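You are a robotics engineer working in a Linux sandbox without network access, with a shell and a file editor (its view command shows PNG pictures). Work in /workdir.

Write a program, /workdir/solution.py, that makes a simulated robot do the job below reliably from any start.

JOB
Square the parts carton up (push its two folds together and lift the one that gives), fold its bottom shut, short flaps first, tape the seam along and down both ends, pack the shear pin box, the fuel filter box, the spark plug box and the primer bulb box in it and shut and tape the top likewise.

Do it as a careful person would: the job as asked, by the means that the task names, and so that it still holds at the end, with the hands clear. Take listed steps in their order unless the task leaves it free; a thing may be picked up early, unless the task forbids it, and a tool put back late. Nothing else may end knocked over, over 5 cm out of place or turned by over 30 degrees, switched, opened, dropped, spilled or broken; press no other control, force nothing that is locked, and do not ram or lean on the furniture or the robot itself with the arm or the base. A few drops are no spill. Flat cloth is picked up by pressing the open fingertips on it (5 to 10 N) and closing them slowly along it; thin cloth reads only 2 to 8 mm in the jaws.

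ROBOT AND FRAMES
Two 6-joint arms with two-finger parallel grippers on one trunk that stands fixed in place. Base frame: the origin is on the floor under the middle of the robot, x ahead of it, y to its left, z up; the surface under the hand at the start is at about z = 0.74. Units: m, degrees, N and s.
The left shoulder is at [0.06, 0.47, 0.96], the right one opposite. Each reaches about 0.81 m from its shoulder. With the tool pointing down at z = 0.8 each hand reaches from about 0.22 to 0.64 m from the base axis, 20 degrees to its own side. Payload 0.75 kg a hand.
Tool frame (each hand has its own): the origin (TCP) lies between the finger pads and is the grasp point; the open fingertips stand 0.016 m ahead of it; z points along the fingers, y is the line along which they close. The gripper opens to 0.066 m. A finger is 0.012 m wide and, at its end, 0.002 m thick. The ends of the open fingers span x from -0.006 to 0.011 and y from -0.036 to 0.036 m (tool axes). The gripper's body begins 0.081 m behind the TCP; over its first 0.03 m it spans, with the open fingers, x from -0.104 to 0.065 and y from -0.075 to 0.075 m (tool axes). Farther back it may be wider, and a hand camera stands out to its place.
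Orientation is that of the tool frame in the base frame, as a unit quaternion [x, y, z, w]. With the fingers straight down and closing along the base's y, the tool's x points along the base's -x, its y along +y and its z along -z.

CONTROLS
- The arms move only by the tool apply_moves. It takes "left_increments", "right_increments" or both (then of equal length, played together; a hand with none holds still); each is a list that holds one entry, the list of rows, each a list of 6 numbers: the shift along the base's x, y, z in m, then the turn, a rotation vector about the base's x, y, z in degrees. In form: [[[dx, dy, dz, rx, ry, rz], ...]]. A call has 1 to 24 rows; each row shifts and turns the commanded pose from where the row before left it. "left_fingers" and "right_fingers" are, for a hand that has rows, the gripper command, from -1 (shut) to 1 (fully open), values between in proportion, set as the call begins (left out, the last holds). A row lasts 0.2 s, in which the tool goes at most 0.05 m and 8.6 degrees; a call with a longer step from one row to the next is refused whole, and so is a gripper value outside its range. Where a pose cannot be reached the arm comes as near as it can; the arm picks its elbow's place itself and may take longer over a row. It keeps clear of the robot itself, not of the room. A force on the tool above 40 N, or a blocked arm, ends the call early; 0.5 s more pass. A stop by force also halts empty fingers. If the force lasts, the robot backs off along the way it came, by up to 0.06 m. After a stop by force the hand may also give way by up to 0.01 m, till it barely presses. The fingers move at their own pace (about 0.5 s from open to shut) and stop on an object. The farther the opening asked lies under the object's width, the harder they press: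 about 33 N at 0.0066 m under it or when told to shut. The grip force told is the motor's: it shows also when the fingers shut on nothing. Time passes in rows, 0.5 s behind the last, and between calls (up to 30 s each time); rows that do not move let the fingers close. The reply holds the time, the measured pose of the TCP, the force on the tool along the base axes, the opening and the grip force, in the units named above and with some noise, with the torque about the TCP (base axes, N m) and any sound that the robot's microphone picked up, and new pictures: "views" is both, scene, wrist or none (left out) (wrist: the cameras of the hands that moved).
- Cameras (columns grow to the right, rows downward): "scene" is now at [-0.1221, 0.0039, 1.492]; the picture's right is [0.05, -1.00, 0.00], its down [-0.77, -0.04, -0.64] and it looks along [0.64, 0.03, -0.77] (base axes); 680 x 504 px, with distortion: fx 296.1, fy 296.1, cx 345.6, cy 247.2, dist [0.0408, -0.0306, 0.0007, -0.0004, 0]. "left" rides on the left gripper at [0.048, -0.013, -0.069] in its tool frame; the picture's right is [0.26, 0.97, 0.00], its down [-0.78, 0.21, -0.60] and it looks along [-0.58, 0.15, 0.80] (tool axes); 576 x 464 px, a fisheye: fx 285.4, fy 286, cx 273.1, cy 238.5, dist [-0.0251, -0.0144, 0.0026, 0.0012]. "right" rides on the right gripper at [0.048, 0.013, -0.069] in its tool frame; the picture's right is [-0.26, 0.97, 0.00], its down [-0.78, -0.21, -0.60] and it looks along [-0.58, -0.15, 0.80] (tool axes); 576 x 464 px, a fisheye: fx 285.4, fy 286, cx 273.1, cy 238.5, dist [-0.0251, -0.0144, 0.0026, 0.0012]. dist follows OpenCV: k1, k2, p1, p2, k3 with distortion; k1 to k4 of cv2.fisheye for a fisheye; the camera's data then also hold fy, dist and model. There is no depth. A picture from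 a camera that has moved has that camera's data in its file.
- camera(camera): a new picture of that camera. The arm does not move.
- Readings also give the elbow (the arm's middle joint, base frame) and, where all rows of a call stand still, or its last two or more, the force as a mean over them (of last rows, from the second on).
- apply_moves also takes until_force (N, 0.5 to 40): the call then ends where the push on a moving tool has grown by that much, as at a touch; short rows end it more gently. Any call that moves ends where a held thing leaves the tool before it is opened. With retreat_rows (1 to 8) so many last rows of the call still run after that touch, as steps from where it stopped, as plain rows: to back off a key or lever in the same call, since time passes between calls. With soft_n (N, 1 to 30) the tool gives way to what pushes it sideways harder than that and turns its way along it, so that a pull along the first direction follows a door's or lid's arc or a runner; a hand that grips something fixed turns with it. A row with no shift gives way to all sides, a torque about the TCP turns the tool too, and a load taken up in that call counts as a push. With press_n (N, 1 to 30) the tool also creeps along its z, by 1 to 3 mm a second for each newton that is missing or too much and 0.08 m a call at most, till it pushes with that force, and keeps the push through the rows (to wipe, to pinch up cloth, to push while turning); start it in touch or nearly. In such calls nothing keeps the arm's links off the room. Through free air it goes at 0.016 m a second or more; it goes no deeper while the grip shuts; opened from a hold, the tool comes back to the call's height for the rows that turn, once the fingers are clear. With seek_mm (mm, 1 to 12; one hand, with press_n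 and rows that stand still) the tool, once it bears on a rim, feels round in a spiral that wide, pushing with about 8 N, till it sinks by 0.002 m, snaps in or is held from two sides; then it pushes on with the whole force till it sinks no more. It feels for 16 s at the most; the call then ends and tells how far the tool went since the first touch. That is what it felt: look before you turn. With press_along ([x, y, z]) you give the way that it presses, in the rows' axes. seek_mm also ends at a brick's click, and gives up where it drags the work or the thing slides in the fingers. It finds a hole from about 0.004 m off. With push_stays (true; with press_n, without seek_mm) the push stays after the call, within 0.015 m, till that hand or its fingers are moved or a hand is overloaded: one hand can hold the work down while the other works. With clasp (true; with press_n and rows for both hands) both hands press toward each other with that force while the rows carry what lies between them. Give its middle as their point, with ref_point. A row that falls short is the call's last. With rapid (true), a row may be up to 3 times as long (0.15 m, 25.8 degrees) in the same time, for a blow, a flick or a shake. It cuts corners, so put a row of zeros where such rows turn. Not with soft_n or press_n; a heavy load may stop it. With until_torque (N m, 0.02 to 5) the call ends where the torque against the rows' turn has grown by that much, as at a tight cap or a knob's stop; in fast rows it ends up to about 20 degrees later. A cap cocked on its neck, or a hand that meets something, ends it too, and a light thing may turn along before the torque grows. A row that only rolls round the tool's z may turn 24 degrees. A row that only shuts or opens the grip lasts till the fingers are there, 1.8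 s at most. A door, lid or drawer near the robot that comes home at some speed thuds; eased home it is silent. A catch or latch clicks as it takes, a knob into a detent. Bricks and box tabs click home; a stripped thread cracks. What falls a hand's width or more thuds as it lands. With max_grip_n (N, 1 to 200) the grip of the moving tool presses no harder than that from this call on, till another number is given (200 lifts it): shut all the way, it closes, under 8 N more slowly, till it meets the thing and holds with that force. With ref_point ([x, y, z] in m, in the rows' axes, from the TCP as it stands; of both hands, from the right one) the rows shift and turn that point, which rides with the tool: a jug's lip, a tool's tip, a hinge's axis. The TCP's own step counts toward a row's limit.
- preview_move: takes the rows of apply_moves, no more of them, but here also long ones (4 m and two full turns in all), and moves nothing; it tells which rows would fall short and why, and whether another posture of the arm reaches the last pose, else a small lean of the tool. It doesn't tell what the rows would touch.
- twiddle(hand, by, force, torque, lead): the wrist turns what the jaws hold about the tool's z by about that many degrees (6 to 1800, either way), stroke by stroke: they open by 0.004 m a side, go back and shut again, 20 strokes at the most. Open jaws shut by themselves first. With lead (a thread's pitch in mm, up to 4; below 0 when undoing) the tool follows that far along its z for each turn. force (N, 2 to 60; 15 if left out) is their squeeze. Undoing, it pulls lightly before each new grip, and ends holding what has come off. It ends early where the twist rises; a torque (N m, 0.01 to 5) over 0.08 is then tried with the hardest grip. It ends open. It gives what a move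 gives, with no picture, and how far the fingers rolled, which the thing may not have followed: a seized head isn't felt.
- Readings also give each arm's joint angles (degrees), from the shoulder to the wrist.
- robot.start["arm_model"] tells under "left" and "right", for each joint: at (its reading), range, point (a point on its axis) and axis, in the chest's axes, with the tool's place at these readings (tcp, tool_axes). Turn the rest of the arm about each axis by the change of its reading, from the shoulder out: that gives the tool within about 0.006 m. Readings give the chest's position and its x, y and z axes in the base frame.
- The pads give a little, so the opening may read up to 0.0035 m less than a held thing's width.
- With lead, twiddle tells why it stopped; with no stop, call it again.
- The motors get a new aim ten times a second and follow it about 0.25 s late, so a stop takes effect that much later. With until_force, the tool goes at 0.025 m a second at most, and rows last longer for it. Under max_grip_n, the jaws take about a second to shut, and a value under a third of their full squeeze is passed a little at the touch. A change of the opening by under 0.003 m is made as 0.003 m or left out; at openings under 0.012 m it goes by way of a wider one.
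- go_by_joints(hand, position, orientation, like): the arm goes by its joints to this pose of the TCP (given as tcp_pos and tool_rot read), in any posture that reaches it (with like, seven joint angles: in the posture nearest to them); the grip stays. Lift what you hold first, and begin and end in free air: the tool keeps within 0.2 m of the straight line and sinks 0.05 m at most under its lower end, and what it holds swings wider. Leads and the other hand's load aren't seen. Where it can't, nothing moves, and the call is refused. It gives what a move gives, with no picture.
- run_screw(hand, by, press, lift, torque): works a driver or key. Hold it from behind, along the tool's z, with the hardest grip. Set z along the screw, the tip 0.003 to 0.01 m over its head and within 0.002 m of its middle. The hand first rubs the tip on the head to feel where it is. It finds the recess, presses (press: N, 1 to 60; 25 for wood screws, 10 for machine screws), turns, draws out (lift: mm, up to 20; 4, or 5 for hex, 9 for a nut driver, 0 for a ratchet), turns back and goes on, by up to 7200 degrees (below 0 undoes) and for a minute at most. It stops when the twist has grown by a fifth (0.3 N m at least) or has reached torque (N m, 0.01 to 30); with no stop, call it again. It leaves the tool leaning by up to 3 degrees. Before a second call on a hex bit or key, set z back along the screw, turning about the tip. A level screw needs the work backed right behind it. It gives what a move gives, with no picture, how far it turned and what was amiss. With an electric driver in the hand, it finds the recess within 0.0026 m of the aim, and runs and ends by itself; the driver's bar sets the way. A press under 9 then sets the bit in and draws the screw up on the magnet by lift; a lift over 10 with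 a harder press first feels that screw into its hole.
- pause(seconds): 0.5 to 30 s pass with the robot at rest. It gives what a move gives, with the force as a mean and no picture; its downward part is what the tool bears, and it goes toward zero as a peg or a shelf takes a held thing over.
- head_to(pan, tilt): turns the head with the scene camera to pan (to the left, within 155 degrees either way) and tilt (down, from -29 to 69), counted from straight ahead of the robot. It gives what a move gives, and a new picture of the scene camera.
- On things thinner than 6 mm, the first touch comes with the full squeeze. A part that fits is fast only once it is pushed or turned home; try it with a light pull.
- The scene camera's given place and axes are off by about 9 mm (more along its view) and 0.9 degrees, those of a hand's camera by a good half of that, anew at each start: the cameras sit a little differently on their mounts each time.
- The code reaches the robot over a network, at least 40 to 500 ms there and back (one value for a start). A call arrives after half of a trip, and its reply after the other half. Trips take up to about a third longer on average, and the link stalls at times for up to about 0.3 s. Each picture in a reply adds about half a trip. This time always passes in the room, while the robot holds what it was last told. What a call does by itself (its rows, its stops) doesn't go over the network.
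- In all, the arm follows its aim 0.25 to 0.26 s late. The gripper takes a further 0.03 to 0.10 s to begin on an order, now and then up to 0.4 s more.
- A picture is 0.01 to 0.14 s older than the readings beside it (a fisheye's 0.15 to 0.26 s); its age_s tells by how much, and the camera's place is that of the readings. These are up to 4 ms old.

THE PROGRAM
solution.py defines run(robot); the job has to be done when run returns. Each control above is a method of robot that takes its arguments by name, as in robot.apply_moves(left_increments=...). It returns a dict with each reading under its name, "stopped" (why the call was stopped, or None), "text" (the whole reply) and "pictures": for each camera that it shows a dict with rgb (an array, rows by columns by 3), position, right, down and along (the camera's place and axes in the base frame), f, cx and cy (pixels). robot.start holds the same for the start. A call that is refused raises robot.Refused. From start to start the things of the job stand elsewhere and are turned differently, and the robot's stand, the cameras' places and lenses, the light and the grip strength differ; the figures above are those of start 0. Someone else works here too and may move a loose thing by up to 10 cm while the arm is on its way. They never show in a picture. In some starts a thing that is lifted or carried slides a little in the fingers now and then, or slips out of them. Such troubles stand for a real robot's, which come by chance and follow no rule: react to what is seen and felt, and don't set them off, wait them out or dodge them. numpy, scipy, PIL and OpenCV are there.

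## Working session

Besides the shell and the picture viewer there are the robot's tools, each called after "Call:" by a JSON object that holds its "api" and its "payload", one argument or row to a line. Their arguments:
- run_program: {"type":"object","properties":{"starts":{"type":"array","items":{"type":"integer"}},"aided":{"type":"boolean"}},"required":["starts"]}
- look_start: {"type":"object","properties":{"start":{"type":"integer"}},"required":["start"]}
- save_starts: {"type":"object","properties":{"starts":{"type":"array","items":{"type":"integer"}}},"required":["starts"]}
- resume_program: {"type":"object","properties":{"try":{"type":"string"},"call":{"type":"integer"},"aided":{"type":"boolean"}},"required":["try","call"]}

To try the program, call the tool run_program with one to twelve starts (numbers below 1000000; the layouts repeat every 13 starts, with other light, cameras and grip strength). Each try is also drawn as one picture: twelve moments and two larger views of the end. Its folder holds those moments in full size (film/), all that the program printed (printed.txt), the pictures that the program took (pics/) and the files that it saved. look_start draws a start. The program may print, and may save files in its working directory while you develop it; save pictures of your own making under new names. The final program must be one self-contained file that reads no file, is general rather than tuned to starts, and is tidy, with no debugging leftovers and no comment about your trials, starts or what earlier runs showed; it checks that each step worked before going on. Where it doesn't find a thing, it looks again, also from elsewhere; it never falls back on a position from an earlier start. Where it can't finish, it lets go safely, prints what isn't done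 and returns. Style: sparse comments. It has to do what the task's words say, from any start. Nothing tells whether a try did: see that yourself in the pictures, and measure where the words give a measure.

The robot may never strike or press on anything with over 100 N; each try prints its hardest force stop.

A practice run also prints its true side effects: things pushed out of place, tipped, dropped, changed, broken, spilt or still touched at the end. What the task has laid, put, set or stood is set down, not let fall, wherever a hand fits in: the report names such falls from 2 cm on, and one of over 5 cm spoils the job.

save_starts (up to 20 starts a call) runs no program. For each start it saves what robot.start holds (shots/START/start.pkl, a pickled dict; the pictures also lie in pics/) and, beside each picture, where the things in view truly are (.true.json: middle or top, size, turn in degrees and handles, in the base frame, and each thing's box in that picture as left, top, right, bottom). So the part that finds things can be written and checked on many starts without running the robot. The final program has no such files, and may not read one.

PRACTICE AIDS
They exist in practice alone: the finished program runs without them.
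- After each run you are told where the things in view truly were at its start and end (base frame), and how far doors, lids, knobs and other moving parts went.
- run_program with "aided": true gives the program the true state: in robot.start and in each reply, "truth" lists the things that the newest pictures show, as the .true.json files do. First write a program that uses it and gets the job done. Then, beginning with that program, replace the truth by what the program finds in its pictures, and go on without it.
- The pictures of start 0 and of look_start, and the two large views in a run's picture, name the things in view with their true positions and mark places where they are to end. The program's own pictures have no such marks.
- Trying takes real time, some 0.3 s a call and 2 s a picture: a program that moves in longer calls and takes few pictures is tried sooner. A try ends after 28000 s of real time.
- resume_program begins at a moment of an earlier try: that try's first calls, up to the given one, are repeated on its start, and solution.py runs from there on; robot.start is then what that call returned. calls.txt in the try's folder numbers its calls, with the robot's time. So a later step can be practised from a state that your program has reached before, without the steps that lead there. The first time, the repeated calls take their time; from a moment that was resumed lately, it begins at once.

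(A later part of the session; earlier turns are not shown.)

View /workdir/tmp/m.png

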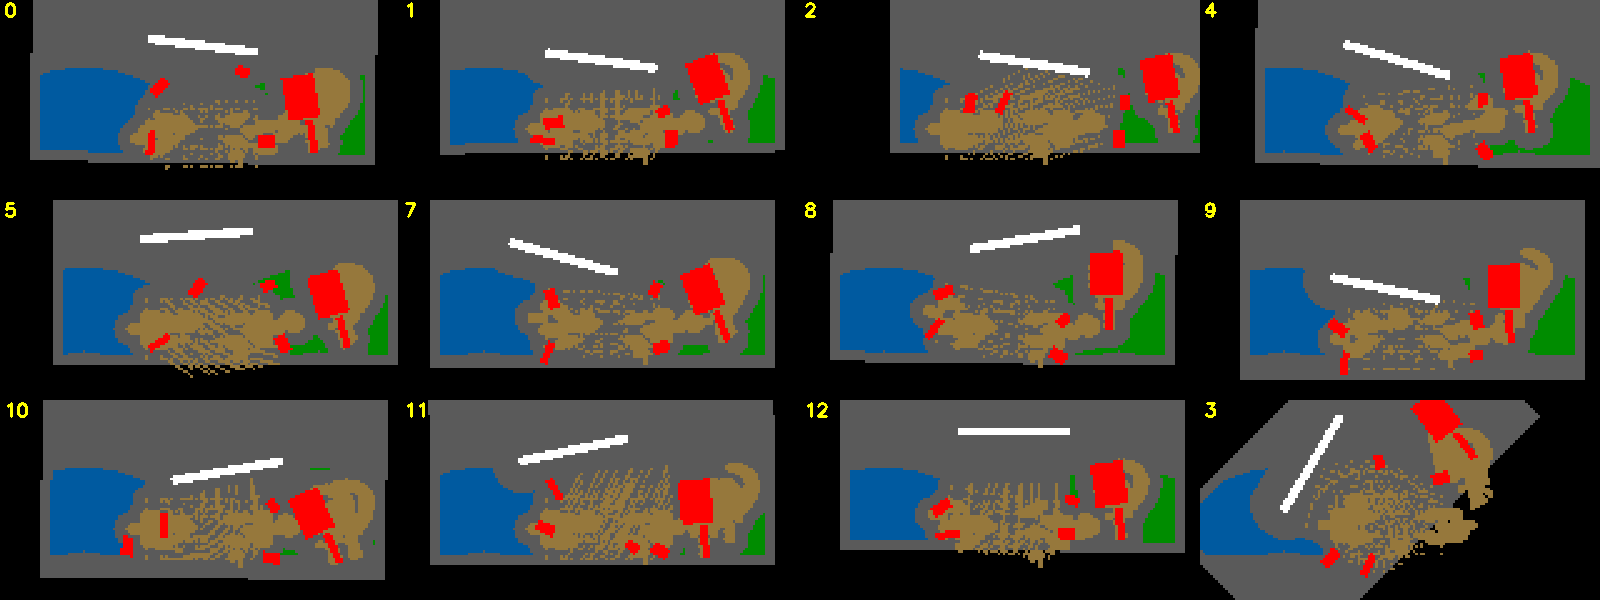

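```bash
cd /workdir; ls dev; wc -l dev/core.py dev/see.py dev/work.py dev/plan.py dev/dbg.py; cat dev/core.py
```

```text
__pycache__
ba.py
bot.py
chk.py
chk2.py
core.py
data.py
dbg.py
design.py
e1.py
e10.py
e11.py
e12.py
e13.py
e14.py
e15.py
e16.py
e17.py
e18.py
e19.py
e2.py
e20.py
e21.py
e22.py
e23.py
e3.py
e4.py
e5.py
e6.py
e7.py
e8.py
e9.py
exp_cal.py
fit1.py
fit2.py
fit3.py
fit4.py
kin.py
old
plan.py
see.py
t1.py
t10.py
t11.py
t2.py
t3.py
t4.py
t5.py
t6.py
t7.py
t8.py
t9.py
work.py
  480 dev/core.py
  372 dev/see.py
  500 dev/work.py
  245 dev/plan.py
   67 dev/dbg.py
 1664 total
import cv2
import numpy as np
from scipy.optimize import least_squares
from scipy.spatial.transform import Rotation

# ---------------------------------------------------------------- geometry

X, Y, Z = np.eye(3)
HANDS = ('left', 'right')
SIDE = {'left': 1, 'right': -1}


class Failed(Exception):
    pass


class Stopped(Failed):
    pass


def vec(*v):
    return np.array(v, float)


def norm(v):
    return np.linalg.norm(v, axis=-1)


def unit(v):
    v = np.asarray(v, float)
    return v / norm(v)[..., None]


def skew(v):
    return np.cross(np.eye(3), np.asarray(v)[..., None, :])


def rot(axis, deg):
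    return cv2.Rodrigues(axis * np.radians(deg))[0]


def turn(v):
    return rot(v, 1)


def turn_of(R):
    return np.degrees(Rotation.from_matrix(R).as_rotvec())


def wrap(a, period=360):
    return (a + period / 2) % period - period / 2


def heading(v):
    return np.degrees(np.arctan2(v[1], v[0]))


def cosd(a):
    return np.cos(np.radians(a))


def sind(a):
    return np.sin(np.radians(a))


def frame(z, x):
    z = unit(z)
    x = unit(x - z * (x @ z))
    return np.column_stack([x, np.cross(z, x), z])


DOWN = frame(-Z, -X)


def aim(head, tilt=0, roll=0):
    """Tool tilted from straight down toward a heading, then rolled about its own axis."""
    return rot(Z, head) @ rot(Y, -tilt) @ DOWN @ rot(Z, roll)


# ---------------------------------------------------------------- arm model

UPPER, BEND, FORE, HAND = np.hypot(.3, .06), np.degrees(np.arctan2(.06, .3)), .3, .1997
LEVEL = frame(X, -Z)
LIMITS = np.array([[-175, 175], [-104, 70], [2, 178], [-175, 175], [-105, 126], [-175, 175.]])


def shoulder(hand):
    return vec(.06, .47 * SIDE[hand], .96)


def chain(hand, q):
    """Tool pose, and the axis and a point of every joint."""
    s, top = SIDE[hand], shoulder(hand)
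    waist = rot(Z, -s * q[0])
    elbow = top + waist @ rot(Y, q[1] + BEND)[:, 2] * UPPER
    fore = waist @ rot(Y, q[1] + q[2] - 90)
    wrist = elbow + fore[:, 0] * FORE
    rolled = fore @ rot(X, -s * q[3])
    R = rolled @ rot(Y, q[4]) @ rot(X, -s * q[5]) @ LEVEL
    axes = np.array([-s * Z, waist[:, 1], waist[:, 1], -s * fore[:, 0], rolled[:, 1], -s * R[:, 2]])
    return wrist + R[:, 2] * HAND, R, axes, np.array([top, top, elbow, wrist, wrist, wrist])


def forward(hand, q):
    return chain(hand, q)[:2]


def other_wrist(q):
    return q * (1, 1, 1, 1, -1, 1) + (0, 0, 0, 180, 0, 180)


def inverse(hand, p, R, near=None):
    """Joint angles nearest to `near` (wrist bent down without it), or None beyond the arm's length."""
    s, w = SIDE[hand], p - R[:, 2] * HAND - shoulder(hand)
    d = norm(w)
    if not .05 < d < UPPER + FORE - 1e-4:
        return None
    q1 = -s * heading(w)
    q2 = np.degrees(np.arctan2(np.hypot(w[0], w[1]), w[2])
                    - np.arccos((UPPER ** 2 + d * d - FORE ** 2) / (2 * UPPER * d))) - BEND
    q3 = 180 - np.degrees(np.arccos((UPPER ** 2 + FORE ** 2 - d * d) / (2 * UPPER * FORE))) + BEND
    M = (rot(Z, -s * q1) @ rot(Y, q2 + q3 - 90)).T @ R @ LEVEL.T
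    q = vec(q1, q2, q3, -s * np.degrees(np.arctan2(M[1, 0], -M[2, 0])),
            np.degrees(np.arccos(np.clip(M[0, 0], -1, 1))), -s * np.degrees(np.arctan2(M[0, 1], M[0, 2])))
    if near is None:
        return q
    return min((near + wrap(a - near) for a in (q, other_wrist(q))), key=lambda a: norm(a - near))


def margin(q):
    return -99 if q is None else min((q - LIMITS[:, 0]).min(), (LIMITS[:, 1] - q).min())


def weight_torques(hand, q):
    p, R, axes, at = chain(hand, q)
    top, elbow, wrist = at[1:4]
    masses = [(.8, top + .7 * (elbow - top), 1), (.35, elbow + .4 * (wrist - elbow), 2),
              (.4, elbow + .8 * (wrist - elbow), 3), (.25, wrist + .04 * R[:, 2], 4),
              (.55, wrist + R @ vec(-.01, 0, .1), 5)]
    return sum((axes * np.cross(c - at, -9.81 * m * Z)).sum(1) * (np.arange(6) <= last) for m, c, last in masses)


def trail(hand, q, way):
    """How far the soft joints rest from their command, given the way each last moved."""
    load = weight_torques(hand, q)
    sag = vec(0, .11, -.41, 0, .1, 0) + vec(0, .19, .133, .94, .5, 0) * load
    return sag - way * (vec(.17, .55, .3, .2, .2, .25) + vec(0, .078, 0, 0, 0, 0) * np.abs(load))


STIFFNESS = vec(2.75, 4.6, 4.0, 1.25, 1.4, .4)
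FREE = np.zeros(6)


def wrench(force, lever):
    return np.r_[force, np.cross(lever, force)]


class Arm:
    offset = mount = bias = way = push = FREE
    load, flipped = (0, np.zeros(3)), False

    def __init__(self, hand):
        self.hand = hand
        self.q = self.sent = None

    def command(self, q, way):
        p, R, axes, at = chain(self.hand, q)
        w = self.push + wrench(self.load[0] * Z, R @ self.load[1])
        give = (axes * (np.cross(p - at, w[:3]) + w[3:])).sum(1) / STIFFNESS
        return forward(self.hand, q - self.offset - trail(self.hand, q, way) + self.bias + give)


def reading(reply, hand):
    return (np.array(reply[hand + '_tcp_pos']), Rotation.from_quat(reply[hand + '_tool_rot']).as_matrix(),
            np.delete(reply[hand + '_joint angles'], 2))


def corrected(hand, p, R, q, offset):
    (p0, R0), (p1, R1) = forward(hand, q), forward(hand, q + offset)
    return p + p1 - p0, R1 @ R0.T @ R


class View:
    """A hand camera's picture with its calibrated place."""

    def __init__(self, hand, picture, reply):
        self.hand, self.rgb = hand, picture['rgb']
        self.f, self.c = vec(picture['f'], picture.get('fy', picture['f'])), vec(picture['cx'], picture['cy'])
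        self.dist = np.array(picture['dist'], float)
        self.read = reading(reply, hand)
        self.width = reply[hand + '_gripper_width']
        axes = np.column_stack([picture[k] for k in ('right', 'down', 'along')])
        p, R, _ = self.read
        self.seat = R.T @ (picture['position'] - p), R.T @ Rotation.from_matrix(axes).as_matrix()
        self.place(np.zeros(6), np.zeros(6))

    def place(self, offset, mount):
        p, R = self.tool = corrected(self.hand, *self.read, offset)
        self.p = p + R @ (self.seat[0] + mount[:3])
        self.R = R @ turn(mount[3:]) @ self.seat[1]
        return self

    def bend(self, t):
        return 1 + np.polyval(np.r_[self.dist[::-1], 0], t * t)

    def project(self, points):
        c = (points - self.p) @ self.R
        r = norm(c[..., :2]) + 1e-12
        t = np.minimum(np.arctan2(r, c[..., 2]), 1.5)
        return c[..., :2] * (t * self.bend(t) / r)[..., None] * self.f + self.c

    def bearing(self, pixels):
        m = (pixels - self.c) / self.f
        r = t = norm(m) + 1e-12
        for _ in range(6):
            t = r / self.bend(t)
        return np.concatenate([m * (np.sin(t) / r)[..., None], np.cos(t)[..., None]], -1)

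    def on_level(self, pixels, z):
        ray = self.bearing(pixels) @ self.R.T
        return self.p + ray * ((z - self.p[2]) / ray[..., 2])[..., None]


class Robot:
    """Moves the hands through true poses, making up for joint offsets, sag and friction."""

    def __init__(self, robot):
        self.api, self.reply, self.heard = robot, robot.start, []
        self.arm = {h: Arm(h) for h in HANDS}
        for h in HANDS:
            self.resync(h)

    def call(self, name, **args):
        self.reply = getattr(self.api, name)(**args)
        self.heard += [line for line in self.reply['text'].splitlines() if line.startswith('heard')]
        return self.reply

    def joints(self, hand):
        return reading(self.reply, hand)[2] + self.arm[hand].offset

    def pose(self, hand):
        return corrected(hand, *reading(self.reply, hand), self.arm[hand].offset)

    def goal(self, hand):
        return forward(hand, self.arm[hand].q)

    def width(self, hand):
        return self.reply[hand + '_gripper_width']

    def resync(self, hand):
        arm = self.arm[hand]
        arm.q, arm.way, arm.bias, arm.push = self.joints(hand), FREE, FREE, FREE
        arm.sent = arm.command(arm.q, 0)

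    def anchor(self, hand, q):
        """Go by joints, which also makes the controller's aim known exactly."""
        arm = self.arm[hand]
        arm.q, arm.way, arm.bias, arm.push = q, FREE, FREE, FREE
        p, R = arm.sent = arm.command(q, 0)
        self.call('go_by_joints', hand=hand, position=p.tolist(),
                  orientation=Rotation.from_matrix(R).as_quat().tolist(), like=np.insert(q, 2, 0).tolist())

    def play(self, tracks, fingers=None, hold=2, **extra):
        """Run joint tracks of equal length together."""
        aims = {}
        for h, track in tracks.items():
            arm, aims[h] = self.arm[h], []
            for stop in track:
                q, arm.push = stop[:6], stop[6:] if len(stop) > 6 else FREE
                arm.way = np.clip(arm.way + (q - arm.q) / .15, -1, 1)
                arm.q = q
                aims[h].append(arm.command(q, arm.way))
            aims[h] += aims[h][-1:] * (hold - 1) + [arm.command(arm.q, 0)] * (hold > 0)
        rows = {h: [] for h in tracks}
        for step in zip(*aims.values()):
            moves = {}
            for h, (p, R) in zip(aims, step):
                arm = self.arm[h]
                moves[h] = np.r_[p - arm.sent[0], turn_of(R @ arm.sent[1].T)]
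                arm.sent = p, R
            n = 1 + int(max(max(norm(m[:3]) / .049, norm(m[3:]) / 8.5) for m in moves.values()))
            for h in rows:
                rows[h] += [(moves[h] / n).tolist()] * n
        grips = {h + '_fingers': float(v) for h, v in (fingers or {}).items()}
        for i in range(0, len(rows[h]), 24):
            self.call('apply_moves', **{h + '_increments': [r[i:i + 24]] for h, r in rows.items()}, **grips, **extra)
            if self.reply['stopped']:
                for h in tracks:
                    self.resync(h)
                raise Stopped(self.reply['stopped'])

    def trace(self, paths, step=.02, spin=6):
        """Joint tracks along straight lines through each hand's poses, which may carry a push."""
        q, push = {h: self.arm[h].q for h in paths}, {h: self.arm[h].push for h in paths}
        tracks = {h: [] for h in paths}
        for poses in zip(*paths.values()):
            legs = {}
            for h, (p, R, *rest) in zip(paths, poses):
                p0, R0 = forward(h, q[h])
                legs[h] = p0, R0, p - p0, turn_of(R @ R0.T), (rest[0] if rest else FREE) - push[h]
            n = 1 + int(max(max(norm(d) / step, norm(w) / spin, norm(f[:3]) / 3)
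                            for _, _, d, w, f in legs.values()) - 1e-6)
            for h, (p0, R0, d, w, f) in legs.items():
                for t in np.arange(1, n + 1) / n:
                    q[h], push[h] = inverse(h, p0 + t * d, turn(t * w) @ R0, q[h]), push[h] + f / n
                    if margin(q[h]) < 0:
                        raise Failed(f'the {h} hand does not reach {np.round(p0 + t * d, 3)}')
                    tracks[h].append(np.r_[q[h], push[h]])
        return tracks

    def follow(self, paths, step=.02, spin=6, **extra):
        self.play(self.trace(paths, step, spin), **extra)

    def move(self, hand, p=None, R=None, push=FREE, grip=None, **extra):
        p0, R0 = self.goal(hand)
        pose = p0 if p is None else p, R0 if R is None else R, push
        self.follow({hand: [pose]}, fingers=None if grip is None else {hand: grip}, **extra)

    def shift(self, hand, by, **extra):
        self.move(hand, self.goal(hand)[0] + by, **extra)

    def between(self, start, goal):
        """Tracks that run straight in joint space."""
        n = 1 + int(max((np.abs(q - start[h]) / vec(4, 4, 5, 7, 7, 8)).max() for h, q in goal.items()))
        return {h: np.linspace(start[h], q, n + 1)[1:] for h, q in goal.items()}

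    def settle(self, *hands, within=.001):
        """Trim the command till hands that hang free are where they should be."""
        for _ in range(3):
            off = [h for h in hands if norm(self.pose(h)[0] - self.goal(h)[0]) > within]
            if not off:
                return
            for h in off:
                arm = self.arm[h]
                miss = inverse(h, *self.goal(h), arm.q) - inverse(h, *self.pose(h), arm.q)
                arm.way = np.clip(miss / .1, -1, 1)
                arm.bias = np.clip(arm.bias + .6 * miss, -3, 3)
            self.play({h: [self.arm[h].q] for h in off}, hold=3)

    def look(self, *hands):
        reply = self.call('pause', seconds=.5)
        return [View(h, self.api.camera(camera=h)['pictures'][h], reply).place(self.arm[h].offset, self.arm[h].mount)
                for h in hands]


# ---------------------------------------------------------------- calibration

SURVEY = [(.27, .45, 1.08, -10, -10, 0), (.26, .40, 1.08, 80, 55, 130), (.35, .16, 1.04, 80, 60, 100),
          (.40, .35, 1.12, 40, 55, -150), (.38, .15, 1.06, -30, -20, 20), (.30, .20, 1.12, 40, -10, 30),
          (.25, .29, 1.12, -10, 65, -150), (.32, .17, 1.03, -30, 60, 140), (.40, .17, 1.05, -20, -20, -110),
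          (.40, .32, 1.06, 35, -20, 0)]


def survey_joints(hand, x, y, z, head, tilt, roll):
    s = SIDE[hand]
    return inverse(hand, vec(x, s * y, z), aim(-s * head, tilt, -s * roll))


def survey(bot):
    views = []
    for k, stop in enumerate(SURVEY):
        targets = {h: survey_joints(h, *stop) for h in HANDS}
        if k == 0:
            for h in HANDS:
                p, R = bot.goal(h)
                bot.move(h, vec(p[0], p[1], 1.08), grip=1, step=.04, hold=0)
                bot.anchor(h, targets[h])
        else:
            bot.play(bot.between({h: bot.arm[h].q for h in HANDS}, targets))
        views += bot.look(*HANDS)
    return views


def clear_pixels(views):
    """Where pictures taken with open fingers show the room, not the fingers or the lens rim."""
    bright = np.array([cv2.GaussianBlur(v.rgb.max(2), (0, 0), 1) for v in views])
    level = np.median(bright, 0)
    return level > .5 * np.percentile(level, 80)


def feature_tracks(views, features, tolerance):
    parent = {}

    def root(a):
        while parent.setdefault(a, a) != a:
            parent[a] = a = parent[parent[a]]
        return a

    for i, (rays, marks) in enumerate(features):
        for j, (rays2, marks2) in enumerate(features[:i]):
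            alike = marks @ marks2.T
            best = alike.argmax(1)
            gap = 1 - np.partition(alike, -2, 1)[:, -2:]
            a = np.flatnonzero((alike.argmax(0)[best] == np.arange(len(best))) & (gap[:, 1] < .58 * gap[:, 0]))
            n = np.cross(unit(views[j].p - views[i].p), rays[a] @ views[i].R.T)
            a = a[np.abs((n * (rays2[best[a]] @ views[j].R.T)).sum(1)) < tolerance * np.maximum(norm(n), .2)]
            if tolerance > .02 and len(a) > 10:
                flat = [r[:, :2] / r[:, 2:] for r in (rays[a], rays2[best[a]])]
                keep = cv2.findEssentialMat(*flat, np.eye(3), cv2.RANSAC, .999, .005)[1]
                a = a[keep[:, 0] > 0] if keep is not None else a[:0]
            if len(a) > 8:
                for k in a:
                    first = root((i, k))
                    parent[first] = root((j, best[k]))
    groups = {}
    for a in list(parent):
        groups.setdefault(root(a), []).append(a)
    groups = [g for g in groups.values() if len(g) > 2 and len({i for i, _ in g}) == len(g)]
    seen = [(i, n, features[i][0][k]) for n, g in enumerate(groups) for i, k in g]
    if len(groups) < 60:
        raise Failed('the cameras show too little to calibrate the arms')
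    return [np.array(column) for column in zip(*seen)]


def adjust(views, state, cam, point, rays):
    """Bundle adjustment of joint offsets, camera mounts and a small slack of every view."""
    n, m = len(views), point.max() + 1
    sigma = np.r_[([3] * 6 + [.005] * 3 + [.5] * 3) * 2, ([.0005] * 3 + [.07] * 3) * n]

    def total(index, size, values):
        out = np.zeros((size,) + values.shape[1:])
        np.add.at(out, index, values)
        return out

    points = None
    for k in range(16):
        chain_rule = np.zeros((n, 6, len(state)))
        for i, v in enumerate(views):
            a, own = 12 * HANDS.index(v.hand), slice(24 + 6 * i, 30 + 6 * i)
            v.place(state[a:a + 6], state[a + 6:a + 12] + state[own])
            _, R, axes, at = chain(v.hand, v.read[2] + state[a:a + 6])
            chain_rule[i, :, a:a + 6] = np.radians(np.c_[np.cross(axes, v.p - at), axes].T)
            chain_rule[i, :, a + 6:a + 12] = chain_rule[i, :, own] = np.kron(np.diag([1, np.radians(1)]), R)
        eyes = np.array([v.p for v in views])[cam]
        r = np.einsum('nij,nj->ni', np.array([v.R for v in views])[cam], rays)
        if points is None:
            across = np.eye(3) - r[:, :, None] * r[:, None]
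            points = np.linalg.solve(total(point, m, across) + 1e-9 * np.eye(3),
                                     total(point, m, across @ eyes[..., None]))[..., 0]
        far = norm(points[point] - eyes)
        u = (points[point] - eyes) / far[:, None]
        miss = (u - r)[..., None]
        w = ((far > .1) / (1 + (norm(u - r) / max(.002, .04 * .65 ** k)) ** 2) / .002 ** 2)[:, None, None]
        by_point = (np.eye(3) - u[:, :, None] * u[:, None]) / far[:, None, None]
        by_cam = np.concatenate([-by_point, skew(r)], 2)
        wp, wc = w * by_point.transpose(0, 2, 1), w * by_cam.transpose(0, 2, 1)
        spread = np.linalg.inv(total(point, m, wp @ by_point) + 30 * np.eye(3))
        pull = total(point, m, wp @ miss)[..., 0]
        link = np.zeros((n, 6, m, 3))
        link[cam, :, point] = wc @ by_point
        eased = np.einsum('nimj,mjk->nimk', link, spread).reshape(6 * n, -1)
        link, J = link.reshape(6 * n, -1), chain_rule.reshape(6 * n, -1)
        H = -eased @ link.T
        for i, block in enumerate(total(cam, n, wc @ by_cam)):
            H[6 * i:6 * i + 6, 6 * i:6 * i + 6] += block
        g = total(cam, n, wc @ miss).ravel() - eased @ pull.ravel()
        step = -np.linalg.solve(J.T @ H @ J + np.diag(sigma ** -2), J.T @ g + state / sigma ** 2)
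        points = points - np.einsum('mij,mj->mi', spread, pull + (link.T @ J @ step).reshape(m, 3))
        state = state + step
    good = norm(u - r) < .004
    return state, points[np.bincount(point, good) > 2], good.mean()


def calibrate(views):
    """Joint offsets and camera mounts of both arms, and the points seen in the room."""
    sift = cv2.SIFT_create(1500, contrastThreshold=.02, enable_precise_upscale=True)
    clear = {h: clear_pixels([v for v in views if v.hand == h]) for h in HANDS}
    features = []
    for v in views:
        mask = cv2.erode(clear[v.hand].astype(np.uint8), np.ones((9, 9)))
        spots, marks = sift.detectAndCompute(cv2.cvtColor(v.rgb, cv2.COLOR_RGB2GRAY), mask)
        small = np.array([s.size < 12 for s in spots])
        features.append((v.bearing(np.array([s.pt for s in spots])[small]),
                         np.sqrt(marks / marks.sum(1, keepdims=True))[small]))
    state = np.zeros(24 + 6 * len(views))
    for tolerance in (.2, .007):
        state, points, share = adjust(views, state, *feature_tracks(views, features, tolerance))
    if share < .6:
        raise Failed('the pictures do not agree on the calibration of the arms')
    return state[:24].reshape(2, 2, 6), points
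```

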